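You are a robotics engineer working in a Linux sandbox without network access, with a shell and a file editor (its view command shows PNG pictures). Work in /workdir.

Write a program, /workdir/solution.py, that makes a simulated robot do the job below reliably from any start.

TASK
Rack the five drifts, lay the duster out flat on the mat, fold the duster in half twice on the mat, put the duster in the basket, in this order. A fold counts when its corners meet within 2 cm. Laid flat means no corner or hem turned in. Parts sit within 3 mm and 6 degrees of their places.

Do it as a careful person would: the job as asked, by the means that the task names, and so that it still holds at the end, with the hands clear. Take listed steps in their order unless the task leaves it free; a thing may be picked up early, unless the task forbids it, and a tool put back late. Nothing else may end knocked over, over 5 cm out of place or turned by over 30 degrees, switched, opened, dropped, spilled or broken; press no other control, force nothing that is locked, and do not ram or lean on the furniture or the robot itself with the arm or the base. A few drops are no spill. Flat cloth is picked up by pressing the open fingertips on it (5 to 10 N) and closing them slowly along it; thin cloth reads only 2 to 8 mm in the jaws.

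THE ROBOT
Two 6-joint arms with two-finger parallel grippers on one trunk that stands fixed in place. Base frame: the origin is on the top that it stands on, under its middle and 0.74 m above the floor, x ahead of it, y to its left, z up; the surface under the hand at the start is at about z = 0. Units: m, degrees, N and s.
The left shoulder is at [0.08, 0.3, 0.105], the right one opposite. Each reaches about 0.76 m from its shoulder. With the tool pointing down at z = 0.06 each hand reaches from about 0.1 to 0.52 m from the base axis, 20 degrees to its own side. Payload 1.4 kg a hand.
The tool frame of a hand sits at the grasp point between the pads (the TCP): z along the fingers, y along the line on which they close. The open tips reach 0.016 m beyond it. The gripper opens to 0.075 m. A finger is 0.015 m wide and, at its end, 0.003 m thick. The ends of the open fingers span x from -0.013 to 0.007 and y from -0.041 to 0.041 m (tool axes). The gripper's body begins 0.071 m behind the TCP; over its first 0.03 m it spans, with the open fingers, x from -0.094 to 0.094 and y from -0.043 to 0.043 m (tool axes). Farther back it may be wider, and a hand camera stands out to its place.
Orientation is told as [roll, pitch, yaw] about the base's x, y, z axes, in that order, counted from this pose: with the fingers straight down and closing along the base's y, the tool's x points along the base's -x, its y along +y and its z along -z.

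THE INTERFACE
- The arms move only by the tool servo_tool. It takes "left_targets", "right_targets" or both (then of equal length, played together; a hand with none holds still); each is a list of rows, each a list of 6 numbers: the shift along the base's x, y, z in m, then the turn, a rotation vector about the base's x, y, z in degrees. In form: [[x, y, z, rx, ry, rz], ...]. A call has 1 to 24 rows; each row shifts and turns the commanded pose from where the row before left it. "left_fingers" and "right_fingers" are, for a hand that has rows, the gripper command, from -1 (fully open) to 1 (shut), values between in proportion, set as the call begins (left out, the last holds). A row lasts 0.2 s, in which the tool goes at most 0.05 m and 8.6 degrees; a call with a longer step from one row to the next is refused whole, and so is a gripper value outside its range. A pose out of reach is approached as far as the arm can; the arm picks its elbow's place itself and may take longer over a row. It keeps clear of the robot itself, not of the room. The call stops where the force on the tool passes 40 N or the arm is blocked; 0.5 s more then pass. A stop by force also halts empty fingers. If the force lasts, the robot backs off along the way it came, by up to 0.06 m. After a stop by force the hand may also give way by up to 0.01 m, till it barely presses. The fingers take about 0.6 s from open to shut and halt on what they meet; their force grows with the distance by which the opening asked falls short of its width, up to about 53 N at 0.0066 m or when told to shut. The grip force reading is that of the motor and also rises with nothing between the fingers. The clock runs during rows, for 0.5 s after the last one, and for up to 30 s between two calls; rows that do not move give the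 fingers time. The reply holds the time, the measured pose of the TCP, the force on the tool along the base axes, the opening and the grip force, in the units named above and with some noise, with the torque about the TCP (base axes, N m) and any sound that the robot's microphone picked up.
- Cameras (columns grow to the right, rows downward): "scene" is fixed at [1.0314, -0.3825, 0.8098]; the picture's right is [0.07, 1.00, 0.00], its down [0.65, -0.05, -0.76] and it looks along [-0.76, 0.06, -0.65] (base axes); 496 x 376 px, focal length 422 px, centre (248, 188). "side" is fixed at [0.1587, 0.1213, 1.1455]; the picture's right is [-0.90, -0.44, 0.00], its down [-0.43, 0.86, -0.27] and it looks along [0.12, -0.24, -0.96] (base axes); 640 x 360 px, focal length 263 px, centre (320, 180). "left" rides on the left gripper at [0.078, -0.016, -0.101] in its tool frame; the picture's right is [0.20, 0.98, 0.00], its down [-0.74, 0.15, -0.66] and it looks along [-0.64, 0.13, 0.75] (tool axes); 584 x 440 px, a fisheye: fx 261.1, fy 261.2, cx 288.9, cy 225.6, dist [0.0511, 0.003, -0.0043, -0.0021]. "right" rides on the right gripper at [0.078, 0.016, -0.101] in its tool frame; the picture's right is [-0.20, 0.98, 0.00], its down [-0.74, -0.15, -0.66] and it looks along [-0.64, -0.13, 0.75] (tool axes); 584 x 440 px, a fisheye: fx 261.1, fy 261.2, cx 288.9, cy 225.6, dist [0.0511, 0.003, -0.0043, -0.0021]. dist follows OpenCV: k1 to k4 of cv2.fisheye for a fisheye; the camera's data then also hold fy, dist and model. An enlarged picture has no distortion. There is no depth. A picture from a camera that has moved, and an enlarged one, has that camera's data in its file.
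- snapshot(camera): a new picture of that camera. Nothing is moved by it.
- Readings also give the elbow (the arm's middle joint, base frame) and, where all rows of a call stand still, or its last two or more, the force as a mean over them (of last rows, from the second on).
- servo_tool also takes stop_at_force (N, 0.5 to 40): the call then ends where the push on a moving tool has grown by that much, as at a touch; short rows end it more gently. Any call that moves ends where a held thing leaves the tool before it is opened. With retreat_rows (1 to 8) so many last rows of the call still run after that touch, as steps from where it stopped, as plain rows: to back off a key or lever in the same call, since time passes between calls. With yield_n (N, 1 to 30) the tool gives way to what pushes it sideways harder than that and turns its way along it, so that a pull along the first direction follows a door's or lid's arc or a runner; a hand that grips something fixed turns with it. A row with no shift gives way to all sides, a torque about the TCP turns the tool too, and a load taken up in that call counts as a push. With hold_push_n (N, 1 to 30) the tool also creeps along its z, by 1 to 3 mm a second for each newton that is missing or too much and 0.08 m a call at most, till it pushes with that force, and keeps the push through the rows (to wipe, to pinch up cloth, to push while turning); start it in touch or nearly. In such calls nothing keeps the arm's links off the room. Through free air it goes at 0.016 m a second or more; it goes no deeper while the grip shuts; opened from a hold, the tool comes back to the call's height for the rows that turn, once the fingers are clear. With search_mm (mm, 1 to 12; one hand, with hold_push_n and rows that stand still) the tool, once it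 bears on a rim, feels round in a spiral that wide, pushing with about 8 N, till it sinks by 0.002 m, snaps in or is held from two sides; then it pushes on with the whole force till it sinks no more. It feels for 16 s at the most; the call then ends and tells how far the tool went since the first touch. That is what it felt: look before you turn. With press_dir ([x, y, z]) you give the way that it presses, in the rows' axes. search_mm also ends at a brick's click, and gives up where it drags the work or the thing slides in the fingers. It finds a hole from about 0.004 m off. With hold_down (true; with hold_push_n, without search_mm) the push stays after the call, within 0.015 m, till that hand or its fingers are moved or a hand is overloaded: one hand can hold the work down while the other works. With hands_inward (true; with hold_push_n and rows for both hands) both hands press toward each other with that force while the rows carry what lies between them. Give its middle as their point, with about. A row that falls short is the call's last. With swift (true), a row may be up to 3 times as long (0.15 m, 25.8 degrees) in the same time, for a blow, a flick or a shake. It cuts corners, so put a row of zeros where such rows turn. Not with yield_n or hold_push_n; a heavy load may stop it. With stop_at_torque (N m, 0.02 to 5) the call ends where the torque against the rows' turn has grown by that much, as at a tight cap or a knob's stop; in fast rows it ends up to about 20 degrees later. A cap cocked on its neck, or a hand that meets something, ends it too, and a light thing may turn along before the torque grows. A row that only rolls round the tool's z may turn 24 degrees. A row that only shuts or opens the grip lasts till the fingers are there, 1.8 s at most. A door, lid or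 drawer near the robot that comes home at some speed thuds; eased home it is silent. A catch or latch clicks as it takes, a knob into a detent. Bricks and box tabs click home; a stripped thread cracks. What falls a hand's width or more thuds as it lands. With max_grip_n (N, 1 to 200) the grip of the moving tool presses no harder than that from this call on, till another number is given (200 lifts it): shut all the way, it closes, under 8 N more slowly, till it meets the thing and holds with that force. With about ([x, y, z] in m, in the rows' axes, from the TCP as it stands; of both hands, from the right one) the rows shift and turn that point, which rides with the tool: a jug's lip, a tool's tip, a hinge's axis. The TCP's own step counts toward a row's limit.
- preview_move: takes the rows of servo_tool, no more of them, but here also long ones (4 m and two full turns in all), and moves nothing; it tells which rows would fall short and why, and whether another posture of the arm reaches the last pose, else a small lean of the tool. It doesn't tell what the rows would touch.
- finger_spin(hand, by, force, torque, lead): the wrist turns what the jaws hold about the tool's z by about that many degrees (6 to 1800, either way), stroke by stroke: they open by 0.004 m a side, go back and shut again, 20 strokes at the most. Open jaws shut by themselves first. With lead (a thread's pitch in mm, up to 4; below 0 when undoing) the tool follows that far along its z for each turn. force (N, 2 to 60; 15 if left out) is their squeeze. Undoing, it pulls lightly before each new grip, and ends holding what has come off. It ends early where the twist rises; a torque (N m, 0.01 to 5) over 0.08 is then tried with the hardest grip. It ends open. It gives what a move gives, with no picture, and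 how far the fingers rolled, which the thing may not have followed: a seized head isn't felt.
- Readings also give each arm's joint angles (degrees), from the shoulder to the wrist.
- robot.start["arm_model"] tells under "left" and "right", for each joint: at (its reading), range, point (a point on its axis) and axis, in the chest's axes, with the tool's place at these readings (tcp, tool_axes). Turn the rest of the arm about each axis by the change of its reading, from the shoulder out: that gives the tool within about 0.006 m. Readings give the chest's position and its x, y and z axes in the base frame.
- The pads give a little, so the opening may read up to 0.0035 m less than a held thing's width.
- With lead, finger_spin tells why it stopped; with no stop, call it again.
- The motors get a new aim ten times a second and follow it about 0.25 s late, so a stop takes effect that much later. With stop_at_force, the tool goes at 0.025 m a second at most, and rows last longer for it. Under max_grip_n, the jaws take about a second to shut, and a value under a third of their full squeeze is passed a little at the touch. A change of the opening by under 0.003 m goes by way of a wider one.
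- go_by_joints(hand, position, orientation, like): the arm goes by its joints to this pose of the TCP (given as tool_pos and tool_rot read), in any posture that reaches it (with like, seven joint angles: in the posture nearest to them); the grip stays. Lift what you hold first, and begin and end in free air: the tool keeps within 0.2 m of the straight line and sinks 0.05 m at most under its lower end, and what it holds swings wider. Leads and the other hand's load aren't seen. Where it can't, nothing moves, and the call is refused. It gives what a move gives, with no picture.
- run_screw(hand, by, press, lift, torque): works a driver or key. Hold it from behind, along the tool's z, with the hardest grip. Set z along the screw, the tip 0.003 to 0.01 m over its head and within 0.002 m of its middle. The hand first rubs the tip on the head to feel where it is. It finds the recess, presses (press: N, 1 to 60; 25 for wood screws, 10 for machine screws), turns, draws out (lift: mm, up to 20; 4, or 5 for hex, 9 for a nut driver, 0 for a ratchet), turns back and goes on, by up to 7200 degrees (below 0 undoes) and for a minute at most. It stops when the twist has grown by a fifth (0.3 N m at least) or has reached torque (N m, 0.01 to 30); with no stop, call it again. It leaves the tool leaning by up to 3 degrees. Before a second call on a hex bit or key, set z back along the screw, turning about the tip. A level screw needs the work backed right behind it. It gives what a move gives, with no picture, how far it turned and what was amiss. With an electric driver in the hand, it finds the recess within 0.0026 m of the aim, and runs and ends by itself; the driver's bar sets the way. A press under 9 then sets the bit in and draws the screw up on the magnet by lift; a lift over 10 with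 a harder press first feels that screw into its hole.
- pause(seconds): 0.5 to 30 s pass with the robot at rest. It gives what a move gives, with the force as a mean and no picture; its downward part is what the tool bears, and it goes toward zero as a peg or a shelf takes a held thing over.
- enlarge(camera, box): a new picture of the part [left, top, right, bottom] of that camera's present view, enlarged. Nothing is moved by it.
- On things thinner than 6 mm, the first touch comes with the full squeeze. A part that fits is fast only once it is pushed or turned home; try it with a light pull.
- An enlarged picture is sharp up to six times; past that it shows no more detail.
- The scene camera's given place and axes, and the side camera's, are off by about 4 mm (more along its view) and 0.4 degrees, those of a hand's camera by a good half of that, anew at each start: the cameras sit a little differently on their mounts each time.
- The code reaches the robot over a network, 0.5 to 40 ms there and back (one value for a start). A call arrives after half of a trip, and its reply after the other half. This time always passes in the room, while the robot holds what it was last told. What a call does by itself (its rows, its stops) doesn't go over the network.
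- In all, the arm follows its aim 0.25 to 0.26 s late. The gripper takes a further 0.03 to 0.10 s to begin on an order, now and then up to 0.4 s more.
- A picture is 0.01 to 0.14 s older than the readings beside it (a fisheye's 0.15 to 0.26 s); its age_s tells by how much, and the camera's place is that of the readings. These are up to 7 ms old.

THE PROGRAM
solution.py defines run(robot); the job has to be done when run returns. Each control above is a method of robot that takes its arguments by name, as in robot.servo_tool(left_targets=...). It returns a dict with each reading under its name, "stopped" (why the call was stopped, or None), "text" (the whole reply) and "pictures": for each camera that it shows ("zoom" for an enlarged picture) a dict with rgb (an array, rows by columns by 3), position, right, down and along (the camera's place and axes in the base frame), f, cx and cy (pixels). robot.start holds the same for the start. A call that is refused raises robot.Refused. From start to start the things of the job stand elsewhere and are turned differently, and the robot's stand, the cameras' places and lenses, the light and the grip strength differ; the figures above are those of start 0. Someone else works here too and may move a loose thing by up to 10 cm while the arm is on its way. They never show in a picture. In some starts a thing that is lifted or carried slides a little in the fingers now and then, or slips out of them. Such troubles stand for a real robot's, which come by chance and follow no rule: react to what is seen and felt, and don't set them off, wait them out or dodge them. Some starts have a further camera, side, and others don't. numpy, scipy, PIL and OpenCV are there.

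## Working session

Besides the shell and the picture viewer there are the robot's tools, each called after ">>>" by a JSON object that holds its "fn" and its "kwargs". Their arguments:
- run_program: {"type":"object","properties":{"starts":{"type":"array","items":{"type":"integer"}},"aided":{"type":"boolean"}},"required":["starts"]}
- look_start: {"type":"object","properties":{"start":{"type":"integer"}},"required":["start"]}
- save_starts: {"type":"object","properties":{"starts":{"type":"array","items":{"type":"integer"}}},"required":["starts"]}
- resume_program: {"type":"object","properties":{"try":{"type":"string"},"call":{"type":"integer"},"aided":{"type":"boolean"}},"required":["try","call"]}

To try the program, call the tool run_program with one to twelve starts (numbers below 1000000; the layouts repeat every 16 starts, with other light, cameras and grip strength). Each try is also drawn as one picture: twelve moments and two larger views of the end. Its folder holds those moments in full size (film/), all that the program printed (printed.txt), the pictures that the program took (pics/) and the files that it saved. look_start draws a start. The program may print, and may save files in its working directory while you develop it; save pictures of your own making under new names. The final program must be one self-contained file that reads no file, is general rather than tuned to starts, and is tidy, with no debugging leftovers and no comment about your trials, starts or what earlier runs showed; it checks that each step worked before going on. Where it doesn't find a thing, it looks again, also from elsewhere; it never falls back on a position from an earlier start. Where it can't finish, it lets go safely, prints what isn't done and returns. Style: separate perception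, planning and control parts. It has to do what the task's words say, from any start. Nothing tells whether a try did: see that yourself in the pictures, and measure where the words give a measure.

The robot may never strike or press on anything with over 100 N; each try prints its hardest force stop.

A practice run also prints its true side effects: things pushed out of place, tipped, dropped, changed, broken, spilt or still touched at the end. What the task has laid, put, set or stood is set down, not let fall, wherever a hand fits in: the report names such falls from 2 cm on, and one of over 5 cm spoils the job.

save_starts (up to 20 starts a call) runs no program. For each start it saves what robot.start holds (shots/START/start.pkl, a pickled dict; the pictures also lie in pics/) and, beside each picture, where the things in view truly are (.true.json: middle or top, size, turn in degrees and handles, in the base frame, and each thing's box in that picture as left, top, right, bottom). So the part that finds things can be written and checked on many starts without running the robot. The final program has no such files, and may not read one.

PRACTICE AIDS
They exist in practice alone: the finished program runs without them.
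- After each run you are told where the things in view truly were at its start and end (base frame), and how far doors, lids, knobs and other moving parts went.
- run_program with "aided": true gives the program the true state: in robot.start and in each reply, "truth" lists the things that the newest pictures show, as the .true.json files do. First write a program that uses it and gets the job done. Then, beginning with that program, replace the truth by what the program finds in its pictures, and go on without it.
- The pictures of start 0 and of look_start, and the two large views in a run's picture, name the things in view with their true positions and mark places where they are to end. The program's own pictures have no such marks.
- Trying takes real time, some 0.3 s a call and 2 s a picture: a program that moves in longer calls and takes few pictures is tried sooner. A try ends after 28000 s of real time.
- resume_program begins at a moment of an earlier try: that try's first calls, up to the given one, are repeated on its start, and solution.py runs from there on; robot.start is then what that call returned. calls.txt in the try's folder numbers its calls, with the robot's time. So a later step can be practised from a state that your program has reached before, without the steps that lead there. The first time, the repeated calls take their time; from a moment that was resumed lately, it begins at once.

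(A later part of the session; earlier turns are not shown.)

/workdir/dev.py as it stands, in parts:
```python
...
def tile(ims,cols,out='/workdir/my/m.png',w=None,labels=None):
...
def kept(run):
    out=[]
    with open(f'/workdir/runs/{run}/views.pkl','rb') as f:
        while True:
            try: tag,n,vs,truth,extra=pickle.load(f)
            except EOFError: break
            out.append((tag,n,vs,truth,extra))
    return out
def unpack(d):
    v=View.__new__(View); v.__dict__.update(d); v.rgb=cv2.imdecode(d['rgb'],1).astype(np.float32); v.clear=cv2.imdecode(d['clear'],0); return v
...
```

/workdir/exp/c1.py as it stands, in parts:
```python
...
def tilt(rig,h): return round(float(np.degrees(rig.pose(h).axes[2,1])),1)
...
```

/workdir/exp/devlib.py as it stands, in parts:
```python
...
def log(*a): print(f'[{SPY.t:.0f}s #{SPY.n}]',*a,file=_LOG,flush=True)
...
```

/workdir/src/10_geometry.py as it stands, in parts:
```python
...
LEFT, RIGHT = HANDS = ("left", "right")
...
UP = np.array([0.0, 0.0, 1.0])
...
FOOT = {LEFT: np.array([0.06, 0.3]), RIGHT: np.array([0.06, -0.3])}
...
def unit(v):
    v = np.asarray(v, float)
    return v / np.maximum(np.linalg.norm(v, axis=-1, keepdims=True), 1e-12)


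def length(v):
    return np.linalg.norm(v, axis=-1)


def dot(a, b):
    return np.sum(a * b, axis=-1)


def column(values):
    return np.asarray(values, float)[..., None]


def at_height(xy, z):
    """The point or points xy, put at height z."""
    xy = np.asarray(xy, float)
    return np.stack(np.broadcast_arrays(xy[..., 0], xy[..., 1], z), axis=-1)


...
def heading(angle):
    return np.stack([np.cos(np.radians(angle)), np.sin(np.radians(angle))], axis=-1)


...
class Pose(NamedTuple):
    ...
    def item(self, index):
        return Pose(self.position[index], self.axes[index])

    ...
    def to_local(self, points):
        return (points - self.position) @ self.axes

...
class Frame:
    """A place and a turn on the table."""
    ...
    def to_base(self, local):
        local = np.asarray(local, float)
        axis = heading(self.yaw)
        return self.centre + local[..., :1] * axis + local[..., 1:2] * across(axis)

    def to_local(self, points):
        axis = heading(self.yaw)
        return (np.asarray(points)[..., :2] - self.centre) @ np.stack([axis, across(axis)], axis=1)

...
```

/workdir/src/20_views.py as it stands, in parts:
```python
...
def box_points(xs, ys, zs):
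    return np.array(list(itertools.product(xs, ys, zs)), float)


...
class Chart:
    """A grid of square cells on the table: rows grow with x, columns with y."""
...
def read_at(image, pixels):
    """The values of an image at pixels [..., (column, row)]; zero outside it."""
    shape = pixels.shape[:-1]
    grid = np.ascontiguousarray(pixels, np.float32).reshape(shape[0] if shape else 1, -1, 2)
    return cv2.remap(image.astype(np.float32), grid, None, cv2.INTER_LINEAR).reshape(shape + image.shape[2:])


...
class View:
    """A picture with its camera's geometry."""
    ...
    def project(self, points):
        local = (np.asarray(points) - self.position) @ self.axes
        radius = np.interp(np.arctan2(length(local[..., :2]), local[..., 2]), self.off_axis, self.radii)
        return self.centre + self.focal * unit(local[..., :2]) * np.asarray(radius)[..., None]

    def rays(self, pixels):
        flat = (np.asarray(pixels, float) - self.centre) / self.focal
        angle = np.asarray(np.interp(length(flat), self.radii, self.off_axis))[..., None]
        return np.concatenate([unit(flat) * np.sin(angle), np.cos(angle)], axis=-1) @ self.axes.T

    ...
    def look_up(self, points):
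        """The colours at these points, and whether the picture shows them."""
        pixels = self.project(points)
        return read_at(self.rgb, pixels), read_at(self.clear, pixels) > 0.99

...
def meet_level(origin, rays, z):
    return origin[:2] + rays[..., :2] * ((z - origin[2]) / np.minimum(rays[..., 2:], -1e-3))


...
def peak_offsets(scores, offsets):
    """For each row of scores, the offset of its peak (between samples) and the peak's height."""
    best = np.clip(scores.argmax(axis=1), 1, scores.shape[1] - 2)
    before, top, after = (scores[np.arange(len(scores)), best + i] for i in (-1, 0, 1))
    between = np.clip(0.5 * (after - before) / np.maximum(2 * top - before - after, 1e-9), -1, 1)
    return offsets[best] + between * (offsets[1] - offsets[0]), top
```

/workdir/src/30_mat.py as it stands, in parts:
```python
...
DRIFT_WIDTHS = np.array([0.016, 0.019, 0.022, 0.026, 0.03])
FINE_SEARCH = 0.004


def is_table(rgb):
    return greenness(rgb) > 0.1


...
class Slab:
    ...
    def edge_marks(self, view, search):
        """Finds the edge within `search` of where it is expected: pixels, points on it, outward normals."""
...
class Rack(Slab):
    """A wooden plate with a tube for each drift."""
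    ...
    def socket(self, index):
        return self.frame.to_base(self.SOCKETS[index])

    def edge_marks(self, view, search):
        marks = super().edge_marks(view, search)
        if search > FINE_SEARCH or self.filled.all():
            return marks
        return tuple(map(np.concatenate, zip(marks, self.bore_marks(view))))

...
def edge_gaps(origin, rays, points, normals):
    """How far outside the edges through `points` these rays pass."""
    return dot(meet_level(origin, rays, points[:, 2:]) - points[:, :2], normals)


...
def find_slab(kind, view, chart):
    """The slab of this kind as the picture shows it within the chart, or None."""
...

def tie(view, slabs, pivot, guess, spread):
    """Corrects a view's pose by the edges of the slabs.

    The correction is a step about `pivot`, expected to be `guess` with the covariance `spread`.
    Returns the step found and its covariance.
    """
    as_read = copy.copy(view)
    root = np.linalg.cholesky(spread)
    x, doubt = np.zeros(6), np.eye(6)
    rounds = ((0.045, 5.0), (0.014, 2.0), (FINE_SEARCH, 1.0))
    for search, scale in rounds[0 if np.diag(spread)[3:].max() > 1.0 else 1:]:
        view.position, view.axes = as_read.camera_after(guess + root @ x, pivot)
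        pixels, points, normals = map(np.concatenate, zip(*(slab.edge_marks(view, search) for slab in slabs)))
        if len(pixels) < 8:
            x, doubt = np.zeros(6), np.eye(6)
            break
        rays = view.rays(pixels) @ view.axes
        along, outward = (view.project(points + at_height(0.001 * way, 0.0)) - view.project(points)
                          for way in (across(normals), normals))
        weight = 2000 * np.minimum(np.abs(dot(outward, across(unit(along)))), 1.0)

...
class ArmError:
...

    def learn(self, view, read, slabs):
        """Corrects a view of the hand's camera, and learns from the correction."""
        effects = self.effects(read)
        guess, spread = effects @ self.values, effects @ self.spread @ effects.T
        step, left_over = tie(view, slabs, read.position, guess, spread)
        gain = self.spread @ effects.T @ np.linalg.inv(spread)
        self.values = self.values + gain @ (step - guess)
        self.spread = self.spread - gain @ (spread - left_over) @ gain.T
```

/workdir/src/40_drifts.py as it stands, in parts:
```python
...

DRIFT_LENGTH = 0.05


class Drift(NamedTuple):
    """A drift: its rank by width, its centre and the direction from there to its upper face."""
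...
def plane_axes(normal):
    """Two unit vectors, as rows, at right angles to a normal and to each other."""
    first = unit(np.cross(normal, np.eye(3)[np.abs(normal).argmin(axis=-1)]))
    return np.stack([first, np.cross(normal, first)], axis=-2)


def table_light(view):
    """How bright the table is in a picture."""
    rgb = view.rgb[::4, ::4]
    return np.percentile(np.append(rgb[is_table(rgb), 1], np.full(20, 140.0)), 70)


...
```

```bash
cd /workdir; for r in runs/017_*; do head -1 $r/log.txt | sed 's/Frame(centre=array//g; s/np.float64//g; s/\(\.[0-9][0-9][0-9]\)[0-9]*/\1/g'; done; python3 - <<E
from dev import *
K=kept('017_start32'); ims=[];lab=[]
for tag,n,vs,tr,ex in K:
    if tag in('grasp','over') and ex['i'] in (0,1,4): 
        v=unpack(vs[0]); im=v.rgb*(0.6+0.4*v.clear[...,None]); ims+=[im[60:330,110:470],unpack(vs[1]).rgb]; lab+=[tag,'']
tile(ims,4,w=380,labels=lab)
E
```

```text
[2s #2] ([ 0.218, -0.305]), yaw=(-0.155)) ([ 0.211, -0.646]), yaw=(-0.094)) [-0.006 -0.341]
[4s #2] ([ 0.218, -0.302]), yaw=(-0.125)) ([ 0.212, -0.638]), yaw=(-0.055)) [-0.005 -0.336]
[2s #2] ([ 0.223, -0.296]), yaw=(-0.114)) ([ 0.216, -0.632]), yaw=(-0.074)) [-0.006 -0.336]
[4s #2] ([ 0.206, -0.308]), yaw=(0.111)) ([ 0.201, -0.644]), yaw=(0.010)) [-0.006 -0.336]
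[2s #2] ([ 0.213, -0.295]), yaw=(0.160)) ([ 0.208, -0.633]), yaw=(0.231)) [-0.006 -0.337]
[4s #2] ([ 0.217, -0.303]), yaw=(0.271)) ([ 0.214, -0.64 ]), yaw=(0.432)) [-0.005 -0.336]
[2s #2] ([ 0.202, -0.207]), yaw=(0.495)) ([ 0.198, -0.544]), yaw=(0.369)) [-0.006 -0.337]
[2s #2] ([ 0.213, -0.302]), yaw=(-0.398)) ([ 0.204, -0.641]), yaw=(-0.544)) [-0.006 -0.339]
[2s #2] ([ 0.212, -0.301]), yaw=(0.507)) ([ 0.209, -0.638]), yaw=(0.535)) [-0.006 -0.337]
[4s #2] ([ 0.216, -0.298]), yaw=(-0.127)) ([ 0.21 , -0.635]), yaw=(-0.072)) [-0.005 -0.336]
```

View /workdir/my/m.png

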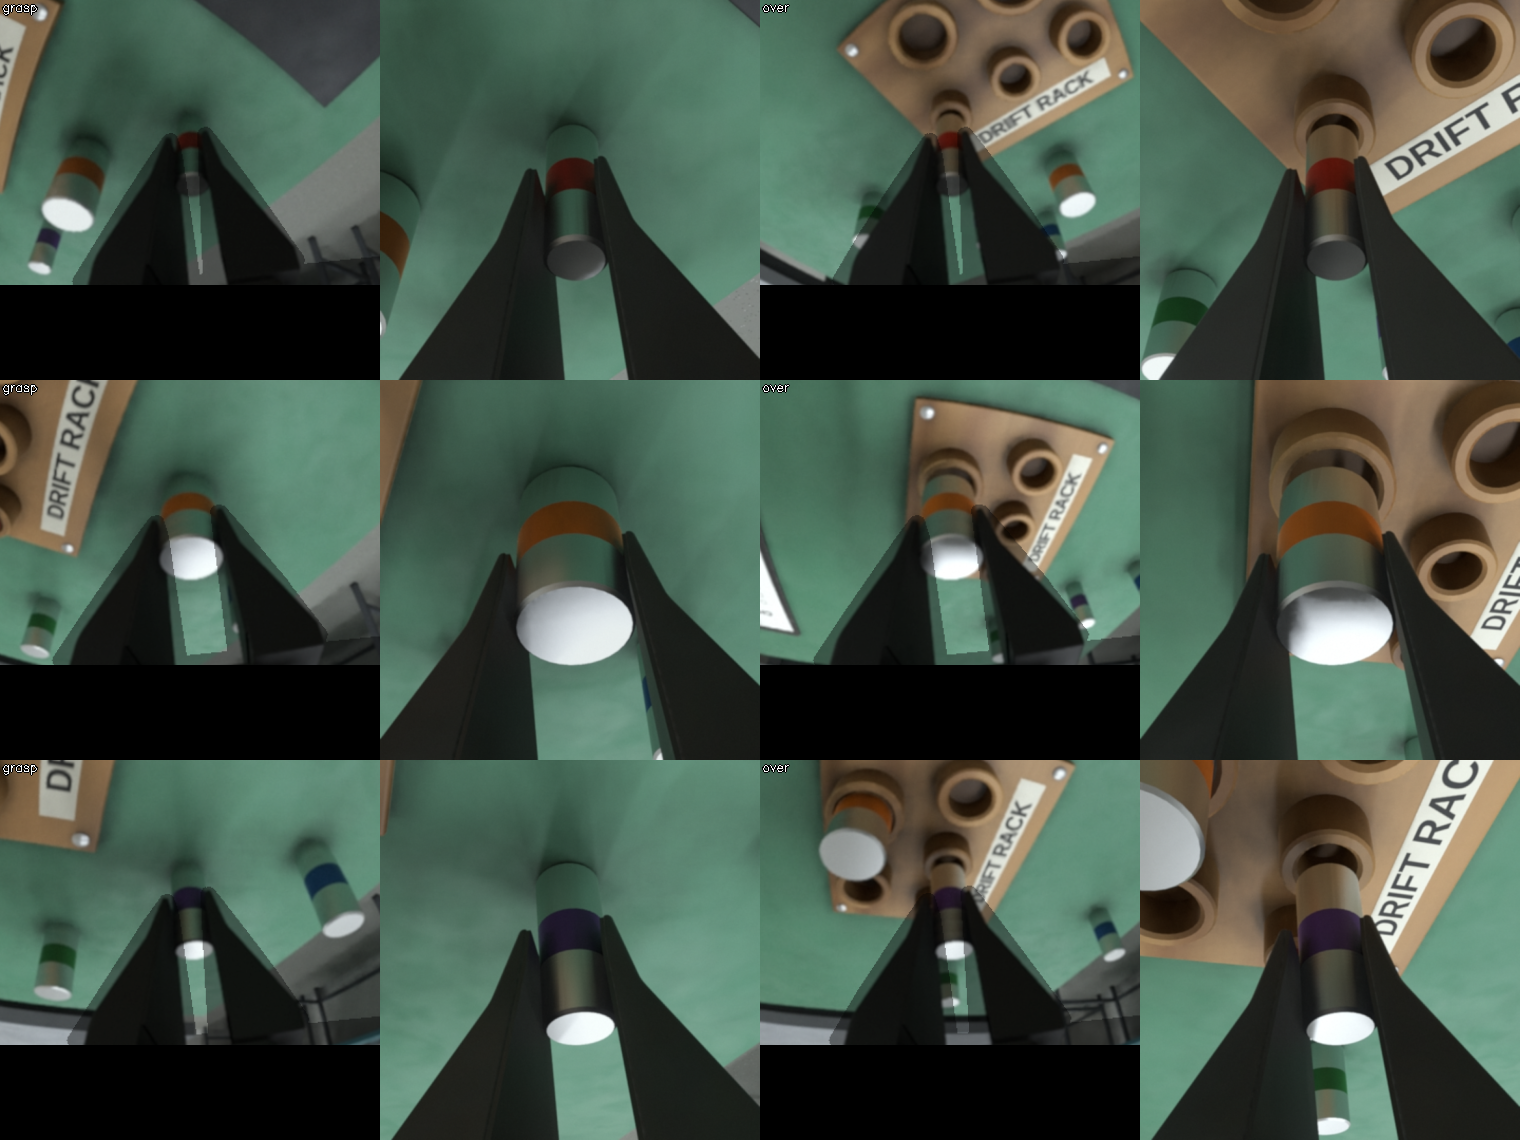

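```bash
cd /workdir; ls runs/017_start32/pics | head -4; cat >> dev.py <<'E'
def pic(path):
    d=json.load(open(path[:-4]+'.json')); d['rgb']=cv2.imread(path)[:,:,::-1]; return View(d)
NAMES=['red','purple','blue','green','orange']
E
python3 - <<E
from dev import *
ims=[]
for n in (32,40,33,34,38):
    v=pic(sorted(glob.glob(f'runs/017_start{n}/pics/*zoom*.png'))[0])
    m=find_slab(Mat,v,Chart(np.array([-0.15,-0.85]),np.array([0.6,0.45]),0.005))
    px,pts,nr=m.edge_marks(v,0.012); g=edge_gaps(v.position,v.rays(px),pts,nr)
    r=find_slab(Rack,v,Chart(np.array([0.0,-0.95]),np.array([0.5,-0.3]),0.003))
    print(n,v.position,v.rgb.shape,[(int((dot(nr,heading(a))>0.9).sum()),round(1000*float(np.median(g[dot(nr,heading(a))>0.9])),1)) for a in (0,90,180,270)],m.frame.to_local(r.frame.centre))
    im=v.rgb.copy()
    for p in px: cv2.circle(im,tuple(p.round().astype(int).tolist()),1,(255,0,0),-1)
    ims.append(im)
tile(ims[:2],2,w=700)
E
```

```text
000_left.json
000_left.png
000_right.json
000_right.png
32 [0.3959 0.338  1.0143] (376, 496, 3) [(20, -1.7), (18, -1.7), (9, -1.2), (20, -1.7)] [-0.0064 -0.3388]
40 [0.4883 0.476  0.9132] (376, 496, 3) [(24, -0.2), (24, -0.4), (14, -0.2), (24, -0.3)] [-0.0058 -0.3381]
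33 [ 0.3259 -1.082   0.8376] (376, 496, 3) [(24, -1.1), (24, -1.2), (3, 0.5), (24, -1.2)] [-0.0048 -0.3346]
34 [ 0.9789 -0.7133  0.7139] (376, 496, 3) [(24, -1.4), (24, -0.6), (21, -1.7), (24, -0.8)] [-0.0055 -0.335 ]
38 [0.8031 0.0187 1.0261] (376, 496, 3) [(24, 2.5), (23, 2.0), (14, 2.8), (24, 1.9)] [-0.0063 -0.3398]
```

View /workdir/my/m.png

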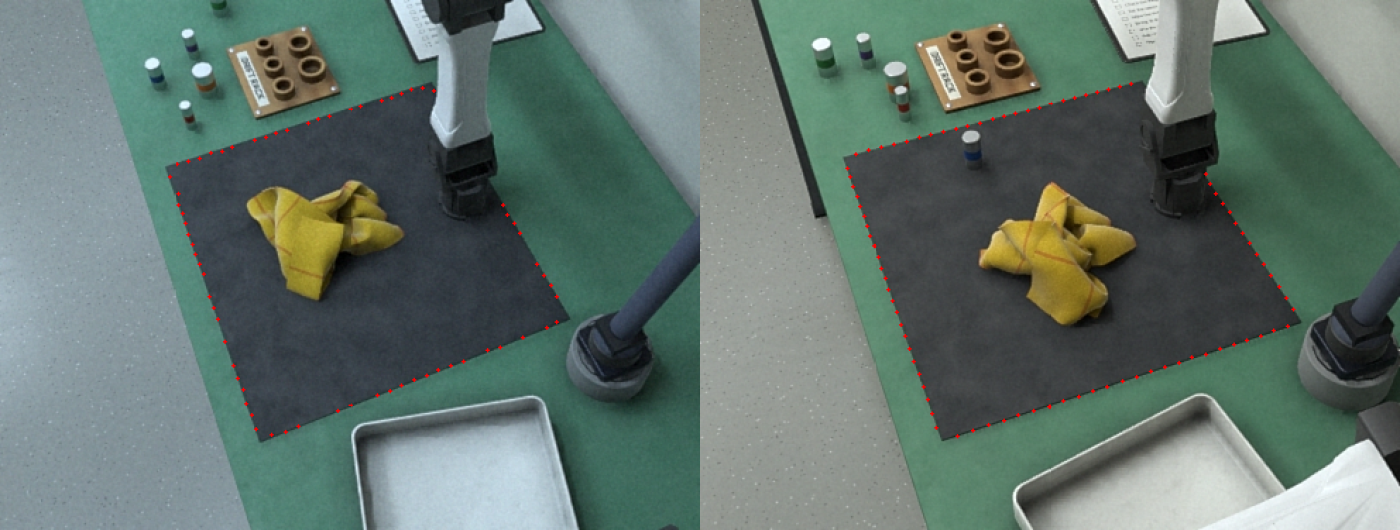

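```bash
cd /workdir; cat >> dev.py <<'E'
def rack_of(ex): return Rack(Frame(**ex['rack']))
def true_drifts(tr,rack):
    r0=np.array(tr['mat']['top'][:2])+[-0.005,-0.335]
    return [(Drift(i,at_height(rack.frame.to_base(np.array(tr[n+' bearing drift']['centre'][:2])-r0),tr[n+' bearing drift']['centre'][2]),UP),tr[n+' bearing drift']['tilt']) for i,n in enumerate(NAMES)]
E
python3 - <<E
from dev import *
import matplotlib
E
python3 - <<E
from dev import *
S={i:[] for i in range(9)}; prof=[]
for r in sorted(glob.glob('runs/017_*')):
    tag,n,vs,tr,ex=kept(r[5:])[0]; rack=rack_of(ex)
    for v in map(unpack,vs):
        tie(v,[rack],v.position,np.zeros(6),np.diag(np.repeat([0.004,0.3],3)**2))
        tb=np.median(v.rgb[is_table(v.rgb)],0)
        for d,t in true_drifts(tr,rack):
            to=v.position-d.centre
            if length(to[:2])<0.45*to[2]: continue
            f=at_height(unit(to[:2]),0); rgb,sh=v.look_up(d.centre+d.radius*f+column(np.linspace(-.002,.002,5))*UP)
            if sh.all(): S[d.index].append((rgb.mean(0),tb))
        for k,p in ((5,at_height(rack.frame.to_base([-0.015,-0.065]),0.008)),(5,at_height(rack.frame.to_base([0.03,0.025]),0.008)),(6,at_height(rack.socket(4)+0.02*unit(v.position[:2]-rack.socket(4)),0.016)),(7,np.array(tr['duster']['centre']))):
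            rgb,sh=v.look_up(p[None]); 
            if sh.all(): S[k].append((rgb[0],tb))
        S[8].append((tb,tb))
im=np.full((700,1400,3),255,np.uint8)
for k,a in S.items():
    a=np.array(a); c=np.log(a[:,0]+6); n=c-np.log(a[:,1]+6)
    for j,q in enumerate((c,n)):
        for p,col in zip(q,a[:,0]): cv2.circle(im,(int(700*j+300+200*(p[0]-p[1])),int(300-200*(p[2]-p[1]))),4,col.tolist(),-1 if k<5 else 1)
    print(k,len(a),np.median(a[:,0],0).round(),'raw',np.percentile(c[:,0]-c[:,1],[10,50,90]).round(2),np.percentile(c[:,2]-c[:,1],[10,50,90]).round(2),'rel G',np.percentile(n[:,1],[10,50,90]).round(2))
tile([im],1,w=1000)
E
```

```text
0 36 [71. 28. 19.] raw [0.66 0.91 1.08] [-0.38 -0.28 -0.21] rel G [-1.59 -1.45 -1.25]
1 39 [42. 34. 53.] raw [0.02 0.16 0.36] [0.25 0.45 0.58] rel G [-1.44 -1.29 -0.97]
2 36 [22. 43. 63.] raw [-0.75 -0.6  -0.49] [0.21 0.37 0.48] rel G [-1.28 -1.1  -0.81]
3 28 [28. 60. 30.] raw [-0.83 -0.74 -0.64] [-0.74 -0.65 -0.57] rel G [-1.06 -0.8  -0.5 ]
4 34 [99. 57. 20.] raw [0.18 0.51 0.61] [-1.07 -0.87 -0.22] rel G [-0.96 -0.84 -0.18]
5 74 [169. 133.  90.] raw [0.18 0.24 0.29] [-0.45 -0.35 -0.26] rel G [-0.09 -0.03  0.06]
6 27 [63. 47. 24.] raw [0.22 0.36 0.42] [-0.62 -0.56 -0.52] rel G [-1.28 -0.97 -0.91]
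7 14 [166. 135.  37.] raw [0.17 0.22 0.41] [-1.24 -1.1  -0.81] rel G [-0.6  -0.    0.17]
8 40 [ 96. 138. 108.] raw [-0.4  -0.35 -0.31] [-0.26 -0.22 -0.18] rel G [0. 0. 0.]Traceback (most recent call last):
  File "<stdin>", line 2, in <module>
ModuleNotFoundError: No module named 'matplotlib'
```

View /workdir/my/m.png

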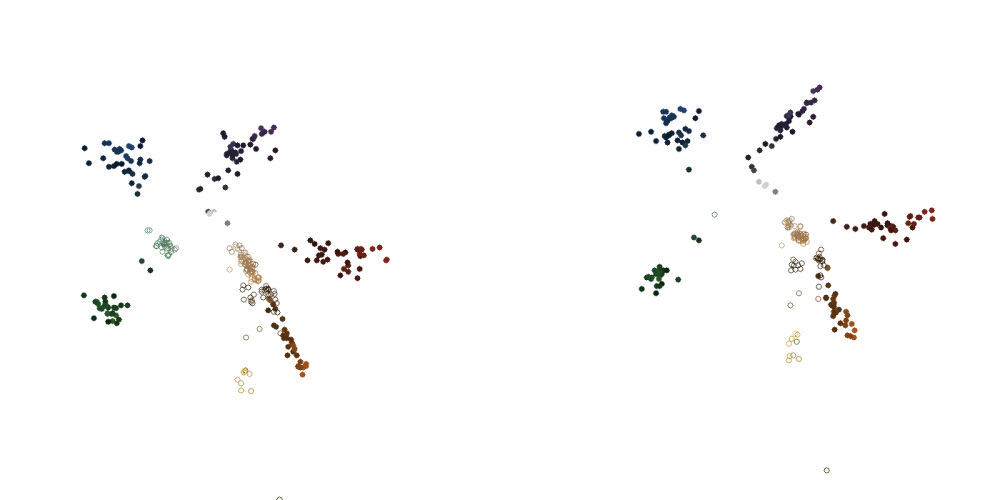

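```bash
cd /workdir; python3 - <<'E'
s=open('src/40_drifts.py').read()
s=s[:s.index('def table_light')].replace("DRIFT_LENGTH = 0.05\n",'''DRIFT_LENGTH, BAND_WIDTH = 0.05, 0.0125
DRIFT_NAMES = ("red", "purple", "blue", "green", "orange")
BAND_TINTS = np.array([[0.9, -0.28], [0.18, 0.45], [-0.6, 0.37], [-0.74, -0.65], [0.55, -0.95]])
OTHER_TINTS = np.array([[0.24, -0.35], [0.36, -0.56], [0.22, -1.15], [0.2, -0.85], [-0.35, -0.22], [0.0, 0.0], [-0.1, 0.1]])
''')
s+='''def tint(rgb):
    """The logarithms of red and of blue against green."""
    return np.log((rgb[..., ::2] + 6.0) / (rgb[..., 1:2] + 6.0))


class Paints:
    """Tells the drifts' bands and bright faces in a view, allowing for its light and its colour cast."""

    def __init__(self, view):
        self.view = view
        rgb = view.rgb[::4, ::4]
        table = np.median(np.vstack([rgb[is_table(rgb)], np.tile(TABLE_COLOUR, (20, 1))]), axis=0)
        self.light, self.cast = table[1], 0.7 * (tint(table) - tint(TABLE_COLOUR))
        self.smooth = cv2.GaussianBlur(view.rgb, (0, 0), 0.7)
        tints = (tint(self.smooth) - self.cast).astype(np.float32)
        self.misfits = np.array([np.hypot(tints[..., 0] - a, tints[..., 1] - b) for a, b in [*BAND_TINTS, *OTHER_TINTS]])

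    def band(self, index):
        """For each pixel, from 0 to 1, how much it looks like this drift's band."""
        return np.clip(0.5 + (np.delete(self.misfits, index, axis=0).min(axis=0) - self.misfits[index]) / 0.4, 0, 1)

    def polished(self):
        return (self.misfits[-2] < 0.17) & (self.smooth[..., 1] > 0.85 * self.light)


def mantle(drift, eye, angles, heights):
    """Points of a drift's side, by their angle from the line that faces the eye, and the outward normals there."""
    side = unit(np.cross(drift.axis, eye - drift.centre))[..., None, :]
    axis = drift.axis[..., None, :]
    cos, sin = column(heading(angles).T)
    normals = cos * np.cross(side, axis) + sin * side
    return drift.centre[..., None, :] + drift.radius * normals + column(heights) * axis, normals


def agreement(drifts, view, band, polished):
    """How well each of many guesses at one drift agrees with the maps of a view; about 1 for a full match."""
    def mean(image, points):
        return read_at(image, view.project(points)).mean(axis=-1)

    angles, heights, _ = box_points((-55, -18, 18, 55), (-1, 1), (0,)).T
    on, off = (mantle(drifts, view.position, angles, share * BAND_WIDTH * heights)[0] for share in (0.3, 0.75))
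    flanks, outward = mantle(drifts, view.position, np.array([-90, 90]), np.zeros(2))
    rim, spokes = mantle(drifts, view.position, np.arange(0, 360, 45), np.full(8, DRIFT_LENGTH / 2))
    facing = dot(unit(view.position - drifts.centre), drifts.axis)
    banded = mean(band, on) - 0.7 * mean(band, off) - 0.4 * mean(band, flanks + 0.003 * outward)
    bright = mean(polished, rim - 0.002 * spokes) - mean(polished, rim + 0.003 * spokes)
    return np.minimum(3 * (1 - facing ** 2), 1) * banded + np.clip(2 * facing, 0, 0.5) * bright


def band_rays(view, band):
    """Rays through the largest patches of a band's colour."""
    count, _, stats, middles = cv2.connectedComponentsWithStats((band > 0.6).astype(np.uint8))
    return view.rays(middles[sorted(range(1, count), key=lambda i: -stats[i, cv2.CC_STAT_AREA])[:6]])


def likelihood(drifts):
    """A small bonus for guesses at a drift that stands or lies as it would when left alone."""
    height, upness = drifts.centre[:, 2], drifts.axis[:, 2]
    stands = (upness > 0.998) & (np.abs(height - DRIFT_LENGTH / 2 - 0.004) < 0.006)
    lies = (upness < 0.1) & (np.abs(height - drifts.radius - 0.002) < 0.005)
    return 0.25 * stands + 0.1 * lies - 2.0 * height - (np.abs(height - 0.033) > 0.036 - drifts.radius)


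def find_drift(index, paints):
    """The drift as these views show it, standing or not, or None."""
    maps = [(paint.view, paint.band(index) * paint.view.clear, paint.polished() * paint.view.clear) for paint in paints]
    rays = [(view.position, ray) for view, band, _ in maps for ray in band_rays(view, band)]
    centres = [at_height(meet_level(eye, ray, z) + 0.35 * DRIFT_WIDTHS[index] * unit(ray[:2]), z)
               for eye, ray in rays for z in np.arange(0.009, 0.055, 0.004)]
    centres = [centre for centre in centres if length(centre[:2] - FOOT[RIGHT]) < 0.8]
    if not centres:
        return None
    axes = np.vstack([UP, at_height(heading(np.arange(0, 180, 20)), 0.0), unit(at_height(heading(np.arange(0, 360, 45)), 1.0))])
    guesses = Drift(index, np.repeat(centres, len(axes), axis=0), np.tile(axes, (len(centres), 1)))
    random = np.random.default_rng(0)
    for spread in (1.0, 0.6, 0.4, 0.2, 0.0):
        scores = sum(agreement(guesses, *view_maps) for view_maps in maps) + likelihood(guesses)
        best = np.repeat(np.argsort(-scores)[:4 + int(30 * spread)], 60)
        steps = spread * random.normal(size=(2, len(best), 3)) * (random.random((2, len(best), 1)) < [[[0.9]], [[0.4]]])
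        axes = unit(guesses.axis[best] + 0.25 * steps[1])
        guesses = Drift(index, guesses.centre[best] + 0.004 * steps[0], np.where(axes[:, 2:] < 0, -axes, axes))
    find_drift.score = scores.max()
    return Drift(index, guesses.centre[0], guesses.axis[0]) if scores.max() > 0.9 else None


def band_outline(drift, eye, flanks):
    """Points on the outline of a drift's band, with the way out of the band and the way along the outline."""
    angles, heights, _ = box_points(np.linspace(-60, 60, 11), (-1, 1), (0,)).T
    arcs, spokes = mantle(drift, eye, angles, BAND_WIDTH / 2 * heights)
    outline = [(arcs, column(heights) * drift.axis, np.cross(drift.axis, spokes))]
    if flanks:
        sides, outward = mantle(drift, eye, *box_points(flanks, np.linspace(-0.3, 0.3, 6) * BAND_WIDTH, (0,)).T[:2])
        outline.append((sides, outward, np.tile(drift.axis, (len(sides), 1))))
    return map(np.vstack, zip(*outline))


def fitted(drift, paints, doubt, search=0.004, flanks=(-90, 90)):
    """The drift fitted to the outline of its band in one view, or None where the view does not show it.

    `doubt` tells how far off the given drift may be: across its axis, along it, and in tilt.
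    """
    view, band, plane = paints.view, paints.band(drift.index), plane_axes(drift.axis)

    def changed(x):
        return Drift(drift.index, drift.centre + doubt[0] * x[:2] @ plane + doubt[1] * x[2] * drift.axis,
                     unit(drift.axis + np.radians(doubt[2]) * x[3:] @ plane))

    x = np.zeros(5)
    for reach in (search, 0.003, 0.002):
        points, outward, along = band_outline(changed(x), view.position, flanks)
        offsets = np.arange(-reach - 0.0012, reach + 0.0012, 0.0002)
        pixels = view.project(points[:, None] + column(offsets) * outward[:, None])
        inside = read_at(band, pixels)
        fits = (np.roll(inside, 6, axis=1) - np.roll(inside, -6, axis=1) > 0.4) & (read_at(view.clear, pixels) > 0.99)
        fits[:, :6] = fits[:, -6:] = False
        rise = length(ndimage.gaussian_filter1d(read_at(view.rgb, pixels), 1.5, axis=1, order=1))
        offset, strength = peak_offsets(rise * fits, offsets)
        good = strength > 0.5
        if good.mean() < 0.3:
            return None
        across_edge = unit(np.cross(points + column(offset) * outward - view.position, along))
        blur = max(0.00015, 0.7 * length(drift.centre - view.position) / view.focal[0])

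        def misfit(x):
            gaps = dot(next(band_outline(changed(x), view.position, flanks)) - view.position, across_edge)
            return np.append(gaps[good] / blur, x)

        fit = least_squares(misfit, x, loss="soft_l1")
        x = fit.x
    return changed(x) if np.sum(np.abs(fit.fun[:-5]) < 2) > 0.45 * len(good) else None
'''
open('src/40_drifts.py','w').write(s)
s=open('src/30_mat.py').read()
s=s.replace("FINE_SEARCH = 0.004\n","FINE_SEARCH = 0.004\nTABLE_COLOUR = np.array([96.0, 138.0, 108.0])\n")
s=s.replace("def tie(view, slabs,","def tie(view, slab,").replace("edges of the slabs.","edges of a slab.").replace("map(np.concatenate, zip(*(slab.edge_marks(view, search) for slab in slabs)))","slab.edge_marks(view, search)")
s=s.replace("def learn(self, view, read, slabs)","def learn(self, view, read, slab)").replace("tie(view, slabs, read","tie(view, slab, read")
s=s.replace('''    def learn(self''','''    def loosen(self):
        """Accounts for the pictures being tied to another slab from now on."""
        self.spread = self.spread + np.diag((0.4 * self.DOUBT) ** 2)

    def learn(self''')
open('src/30_mat.py','w').write(s)
E
cat > /tmp/t1.py <<E
from dev import *
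errs=[];sc=[];bad=[]
for r in sorted(glob.glob('runs/017_*')):
  for tag,n,vs,tr,ex in kept(r[5:]):
    if tag!='survey': continue
    rack=rack_of(ex); vs=[unpack(v) for v in vs]
    for v in vs: tie(v,rack,v.position,np.zeros(6),np.diag(np.repeat([0.004,0.3],3)**2))
    t=time.time(); P=[Paints(v) for v in vs]
    for name,use in (('B',[0,1]),('A',[2,3]),('all',[0,1,3])):
      for d,tl in true_drifts(tr,rack):
        f=find_drift(d.index,[P[k] for k in use]); e=f and length(f.centre-d.centre)*1000; ft=f and np.degrees(np.arccos(f.axis[2]))
        if not f or e>6 or abs(ft-min(tl,180-tl))>15: print(r[-2:],n,name,d.index,d.centre.round(3),tl,'->',f and (1000*(f.centre-d.centre)).round(),f and round(ft),round(find_drift.score,2))
        else: errs.append(e); sc.append(find_drift.score)
print(len(errs),np.percentile(errs,[50,90]),np.percentile(sc,[1,10,50]),time.time()-t)
E
python3 - < /tmp/t1.py
```

```text
32 8 A 3 [ 0.262 -0.813  0.025] 0 -> [ -1. -12.   1.] 2 1.0
32 8 A 4 [ 0.329 -0.653  0.025] 0 -> [-0. 11.  9.] 3 0.97
32 119 B 1 [ 0.209 -0.629  0.033] 109 -> [ 0. -3. -1.] 53 1.61
32 119 A 0 [ 0.223 -0.694  0.033] 0 -> [ -4. -13.  -7.] 3 1.0
32 119 A 1 [ 0.209 -0.629  0.033] 109 -> [-10. -40. -25.] 41 0.97
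32 119 A 2 [ 0.246 -0.558  0.017] 99 -> None None 0.76
32 119 A 3 [ 0.171 -0.674  0.033] 0 -> None None 0.78
32 119 A 4 [ 0.171 -0.618  0.033] 0 -> None None 0.58
33 8 B 3 [ 0.413 -0.798  0.025] 0 -> None None 0.84
33 8 A 3 [ 0.413 -0.798  0.025] 0 -> None None 0.87
33 8 all 3 [ 0.413 -0.798  0.025] 0 -> None None 0.84
33 122 B 2 [ 0.224 -0.59   0.033] 0 -> None None 2.13
33 122 A 3 [ 0.193 -0.792  0.013] 90 -> [2. 1. 6.] 55 0.98
34 128 B 2 [ 0.244 -0.52   0.014] 91 -> [-5.  1. -5.] 90 0.98
34 128 A 3 [ 0.233 -0.777  0.013] 90 -> None None 0.85
34 128 all 2 [ 0.244 -0.52   0.014] 91 -> [-12.  -6.  -4.] 38 1.07
35 120 B 4 [ 0.19  -0.661  0.032] 117 -> None None 0.73
35 120 A 4 [ 0.19  -0.661  0.032] 117 -> None None 0.68
35 120 all 4 [ 0.19  -0.661  0.032] 117 -> None None 0.86
36 111 A 0 [ 0.369 -0.781  0.008] 90 -> [1. 5. 3.] 87 1.45
36 111 A 1 [ 0.22  -0.633  0.033] 0 -> [ -3. -12.  -8.] 2 1.02
36 111 A 2 [ 0.22  -0.585  0.033] 0 -> [-2. -4. -5.] 3 1.12
36 111 A 3 [ 0.168 -0.661  0.033] 0 -> None None 0.86
36 111 A 4 [ 0.168 -0.605  0.033] 0 -> None None 0.79
38 118 B 2 [ 0.196 -0.517  0.032] 132 -> None None 1.55
38 118 A 2 [ 0.196 -0.517  0.032] 132 -> None None 2.17
38 118 A 3 [ 0.159 -0.582  0.043] 29 -> None None 2.17
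38 118 A 4 [ 0.158 -0.517  0.033] 0 -> [-4. -4. -8.] 4 0.91
38 118 all 2 [ 0.196 -0.517  0.032] 132 -> None None 2.61
40 8 all 2 [ 0.268 -0.456  0.028] 0 -> [1. 6. 2.] 2 2.61
40 123 B 1 [ 0.193 -0.603  0.017] 90 -> [  6. -10.   4.] 37 1.01
40 123 A 0 [ 0.232 -0.705  0.028] 125 -> [ -3. -11.  -9.] 45 0.97
40 123 A 1 [ 0.193 -0.603  0.017] 90 -> None None 0.81
40 123 A 2 [ 0.217 -0.593  0.033] 0 -> None None 0.76
40 123 A 3 [ 0.164 -0.669  0.033] 0 -> None None 0.75
40 123 A 4 [ 0.165 -0.613  0.033] 0 -> None None 0.46
40 123 all 1 [ 0.193 -0.603  0.017] 90 -> [ 7. -9.  5.] 37 1.56
41 114 A 0 [ 0.221 -0.686  0.033] 0 -> [-4. -4. -5.] 4 2.2
41 114 A 3 [ 0.169 -0.666  0.033] 0 -> [-5. -3. -4.] 4 1.78
45 113 A 4 [ 0.198 -0.65   0.033] 97 -> [-7. 28. -6.] 3 0.96
45 113 all 4 [ 0.198 -0.65   0.033] 97 -> [-13.  23.  -9.] 3 1.02
259 [2.2788 3.8686] [1.1243 1.4746 2.0987] 1.8164863586425781
```

```bash
cd /workdir; python3 - <<E
from dev import *
ims=[];lab=[]
for r,k,use in ((33,0,(0,1,3)),(38,-1,(0,1,3)),(40,-1,(2,1,3))):
    tag,n,vs,tr,ex=kept(f'017_start{r}')[k]
    for u in use:
        v=unpack(vs[u]); ims.append(v.rgb*(0.6+0.4*v.clear[...,None])); lab.append(f'{r} {u}')
tile(ims,3,w=500,labels=lab)
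E
```

```text
(no output)
```

View /workdir/my/m.png

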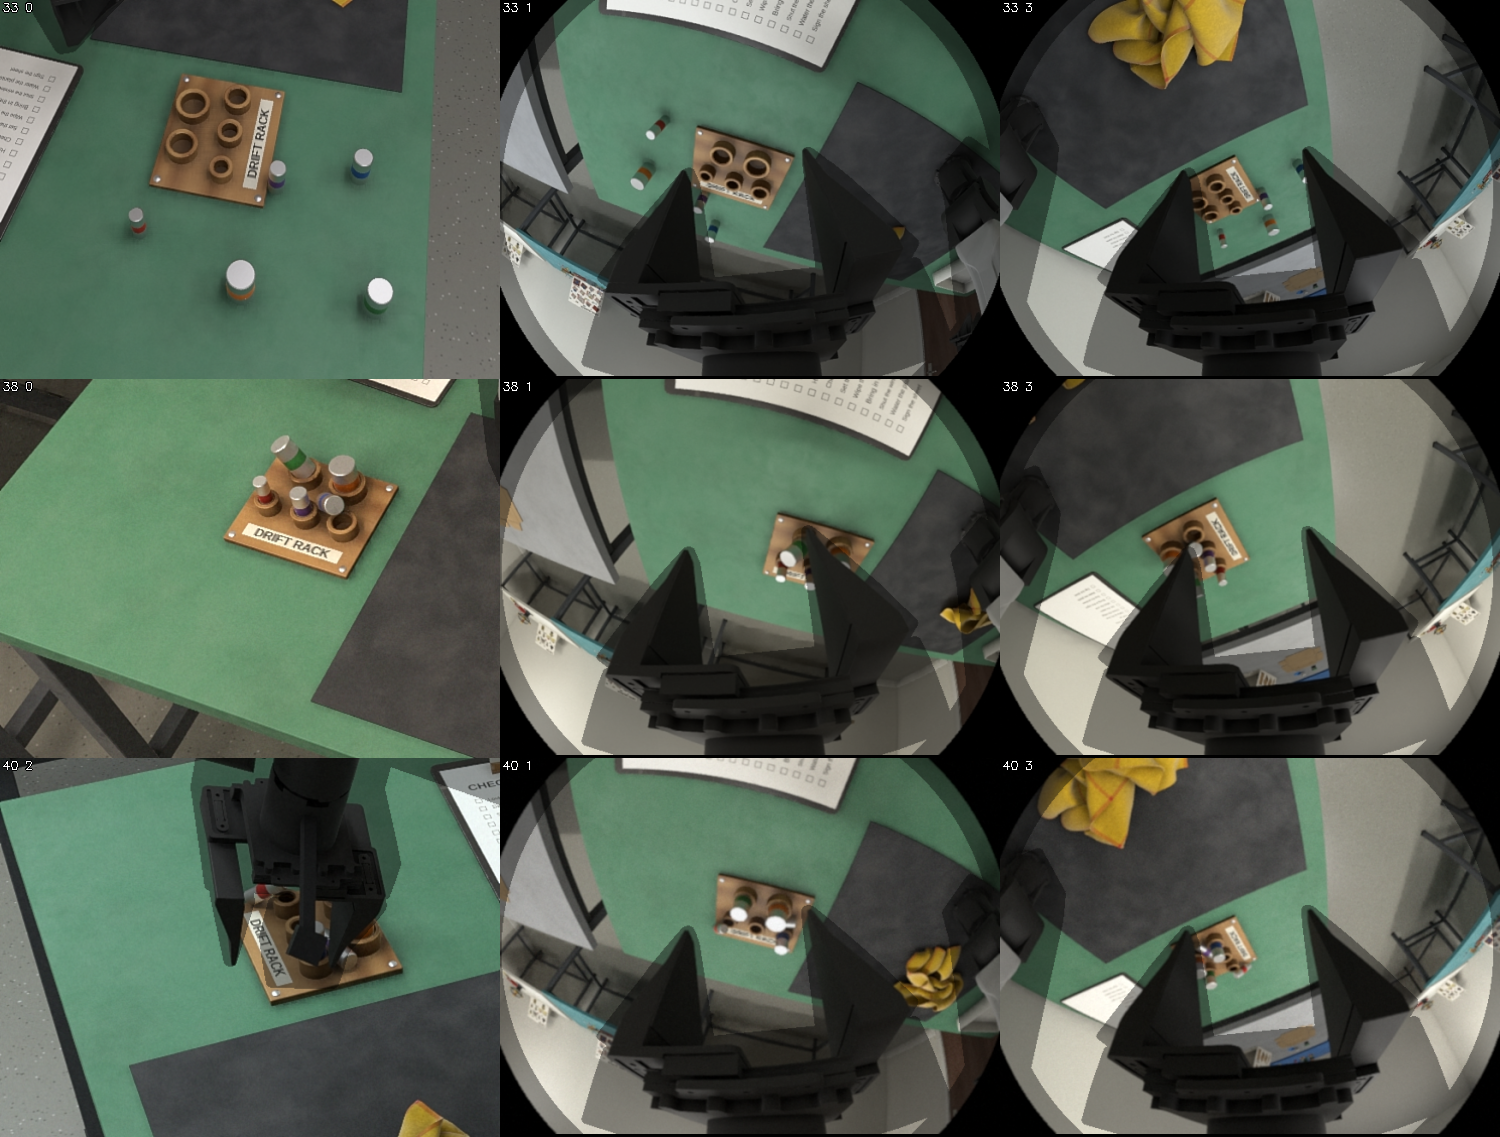

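```bash
cd /workdir; grep -H "moved" runs/017_*/log.txt | grep -v "moved \[ *-*0\. *-*0\. *-*0\.\]" | cut -c10-140; grep -H -B2 -A1 "left the tool\|out of reach\|passed its" runs/017_*/log.txt | cut -c15-230 | sed 's/  */ /g'
cat > /tmp/t2.py <<E
from dev import *
E={k:[] for k in('hover','done','overA','overB')}
for r in sorted(glob.glob('runs/017_*')):
  for tag,n,vs,tr,ex in kept(r[5:]):
    if tag not in('hover','over','done'): continue
    rack=rack_of(ex); v=unpack(vs[0]); d,tl=true_drifts(tr,rack)[ex['i']]
    if tl>10: continue
    tie(v,rack,v.position,np.zeros(6),np.diag(np.repeat([0.004,0.9],3)**2))
    g=d._replace(centre=d.centre+np.random.normal(size=3)*0.002)
    if tag=='over':
        z=unpack(vs[1]); raw=pic(glob.glob(r+f'/pics/*_right.png')[0]); 
        raws=[json.load(open(p)) for p in glob.glob(r+'/pics/*_right.json')]; j=min(raws,key=lambda j:length(np.array(j['position'])-z.position)); A=np.stack([j['right'],j['down'],j['along']],1)
        z.axes=v.axes@A.T@z.axes; z.position=v.position; P=Paints(z)
        for k,fl in (('overA',(-90,90)),('overB',())):
            f=fitted(g,P,(0.004,0.004,2.0),0.006,fl)
            if f: ray=unit(d.centre-v.position); E[k].append([*(1000*(f.foot-d.foot)),1000*(f.centre-d.centre)@ray,np.degrees(np.arccos(f.axis[2])),d.index])
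            else: print(r,k,d.index,'none')
    else:
        f=fitted(g,Paints(v),(0.006,0.003,0.5),0.008)
        if f: ray=unit(d.centre-v.position); E[tag].append([*(1000*(f.foot-d.foot)),1000*(f.centre-d.centre)@ray,np.degrees(np.arccos(f.axis[2])),d.index])
        else: print(r,tag,d.index,'none')
for k,e in E.items():
    e=np.array(e); print(k,len(e),'mean',e.mean(0).round(1),'sd',e.std(0).round(1),'range by size',[e[e[:,5]==i,3].mean().round(1).item() for i in range(5)])
E
python3 - < /tmp/t2.py
```

```text
start36/log.txt:[72s #72] HOVER 4 cost 12 moved [-35.  37.   0.] err None
33/log.txt-[49s #28] txt: the right tool went since the first touch: [-0.001, 0.0003, -0.0001]
33/log.txt-[49s #28] SEARCH [-1. -0.6 8.2]
33/log.txt:[52s #30] STOPPED: stopped in row 4 (right hand): the held thing left the tool; the commanded pose is now the measured one
33/log.txt-[52s #31] DONE [-0.1 1.1 33. ] 0 [ 0.227 -0.635 0.033]

36/log.txt-[93s #94] HOVER 0 cost 27 moved [0. 0. 0.] err [ 2.4 -1.6 0. ]
36/log.txt-[99s #101] GRASP w -1.0 58.9 pre [-11.4 0.4 -8. ] head None axis [-0.452 -0.001 -0.892] tilt 0
36/log.txt:[101s #102] STOPPED: stopped in row 8 (right hand): the held thing left the tool; the commanded pose is now the measured one
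36/log.txt-[104s #105] LOST {'name': 'red bearing drift', 'centre': [0.375, -0.784, 0.008], 'size': [0.016, 0.016, 0.05], 'yaw': 91.0, 'tilt': 90, 'foot_top_z': [-0.001, 0.017]}

38/log.txt-[59s #45] txt: the right tool went since the first touch: [-0.0011, 0.0008, 0.0002]
38/log.txt-[59s #45] SEARCH [-1.5 2.3 25.7]
38/log.txt:[61s #46] txt: right hand out of reach, approached as far as the arm can: row 1 (row 1: the arm can't take that pose from this posture; short by 0.0 m and 3.0 degrees)
38/log.txt-[62s #48] DONE [-12.8 -19.1 32. ] 132 [ 0.213 -0.508 0.032]

38/log.txt-[133s #88] txt: the right tool went since the first touch: [-0.0009, 0.0002, 0.0]
38/log.txt-[133s #88] SEARCH [-1.3 0.9 24.4]
38/log.txt:[136s #89] txt: right hand out of reach, approached as far as the arm can: row 1 (row 1: the arm can't take that pose from this posture; short by 0.0 m and 3.0 degrees)
38/log.txt-[137s #91] DONE [ 1.2 2. 33. ] 0 [ 0.227 -0.583 0.033]

40/log.txt-[113s #84] OVER slide None true-est [4.9 2.8 0.3] foot [-10.6 19.6 45.7] tilt 4
40/log.txt-[115s #86] OVER slide None true-est [ 4.2 3. -0.2] foot [-9.9 18.1 46.2] tilt 4
40/log.txt:[120s #89] STOPPED: stopped in row 4 (right hand): the force on the tool passed its limit at 42 N (the readings are from after the stop); the commanded pose is now the measured one
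40/log.txt-[120s #89] SET [-9. 16.7 47.4]
runs/017_start32 hover 0 none
runs/017_start32 hover 4 none
runs/017_start32 done 3 none
runs/017_start33 hover 1 none
runs/017_start33 done 2 none
runs/017_start33 overA 4 none
runs/017_start33 hover 3 none
runs/017_start33 overA 3 none
runs/017_start34 hover 0 none
runs/017_start34 hover 4 none
runs/017_start34 done 4 none
runs/017_start34 hover 1 none
runs/017_start35 hover 1 none
runs/017_start35 done 1 none
runs/017_start35 hover 3 none
runs/017_start35 hover 0 none
runs/017_start35 overA 2 none
runs/017_start35 overA 4 none
runs/017_start36 hover 3 none
runs/017_start36 overA 3 none
runs/017_start36 done 3 none
runs/017_start36 hover 1 none
runs/017_start36 overA 2 none
runs/017_start36 overB 2 none
runs/017_start36 done 2 none
runs/017_start36 hover 4 none
runs/017_start37 hover 1 none
runs/017_start37 hover 4 none
runs/017_start37 overA 3 none
runs/017_start37 done 3 none
runs/017_start37 done 2 none
runs/017_start37 overA 0 none
runs/017_start38 hover 1 none
runs/017_start38 overA 1 none
runs/017_start38 done 1 none
runs/017_start38 hover 2 none
runs/017_start38 overA 2 none
runs/017_start38 overB 2 none
runs/017_start38 hover 4 none
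runs/017_start38 overA 4 none
runs/017_start40 overA 2 none
runs/017_start40 done 2 none
runs/017_start40 hover 4 none
runs/017_start40 hover 0 none
runs/017_start40 done 3 none
runs/017_start41 hover 0 none
runs/017_start41 overA 0 none
runs/017_start41 overB 0 none
runs/017_start41 overA 2 none
runs/017_start41 done 2 none
runs/017_start41 hover 1 none
runs/017_start41 done 1 none
runs/017_start41 hover 3 none
runs/017_start41 done 3 none
runs/017_start41 overA 4 none
runs/017_start41 overB 4 none
runs/017_start45 overA 2 none
runs/017_start45 done 2 none
runs/017_start45 hover 0 none
runs/017_start45 done 0 none
runs/017_start45 hover 3 none
runs/017_start45 overA 3 none
runs/017_start45 overA 1 none
runs/017_start45 overA 4 none
hover 25 mean [ 0.5  1.1  0.4 -0.7  0.2  2.1] sd [1.4 2.2 2.3 2.7 0.1 1.3] range by size [0.9, 1.9, -0.9, -2.2, -2.1]
done 20 mean [-0.6  2.2  2.9 -3.7  0.2  1.8] sd [1.1 2.2 2.8 3.5 0.1 1.7] range by size [-5.9, -3.3, nan, -0.3, -2.4]
overA 30 mean [-0.7  1.5 -7.2  8.  11.8  1.8] sd [ 1.9  4.7  7.5 10.2  5.1  1.4] range by size [19.4, 9.2, 7.3, -0.2, 0.4]
overB 45 mean [-2.   8.6  3.6 -7.6  4.6  2. ] sd [1.5 5.5 3.9 7.5 2.2 1.4] range by size [-5.0, -7.5, -6.6, -11.4, -6.8]<stdin>:23: RuntimeWarning: Mean of empty slice.
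numpy/_core/_methods.py:144: RuntimeWarning: invalid value encountered in scalar divide
  ret = ret.dtype.type(ret / rcount)
```

```bash
cd /workdir; cat > /tmp/t3.py <<E
from dev import *
ims=[];lab=[]
for r in ('runs/017_start33','runs/017_start37'):
  for tag,n,vs,tr,ex in sorted([k for k in kept(r[5:]) if k[0]=='over'],key=lambda k:k[4]['i']):
    rack=rack_of(ex); v=unpack(vs[0]); d,tl=true_drifts(tr,rack)[ex['i']]
    z=unpack(vs[1]); raws=[json.load(open(p)) for p in glob.glob(r+'/pics/*_right.json')]; j=min(raws,key=lambda j:length(np.array(j['position'])-z.position)); A=np.stack([j['right'],j['down'],j['along']],1)
    z.axes=v.axes@A.T@z.axes; z.position=v.position
    h,a,_=box_points(np.arange(0.03,-0.03,-0.0002),np.arange(-75,75,1.),(0,)).T
    im=z.look_up(mantle(d,z.position,a,h)[0].reshape(300,150,3))[0]*1.3; im[::25,:10]=255; ims.append(im); lab.append(tl)
tile(ims,10,labels=lab)
E
python3 - < /tmp/t3.py
```

```text
(no output)
```

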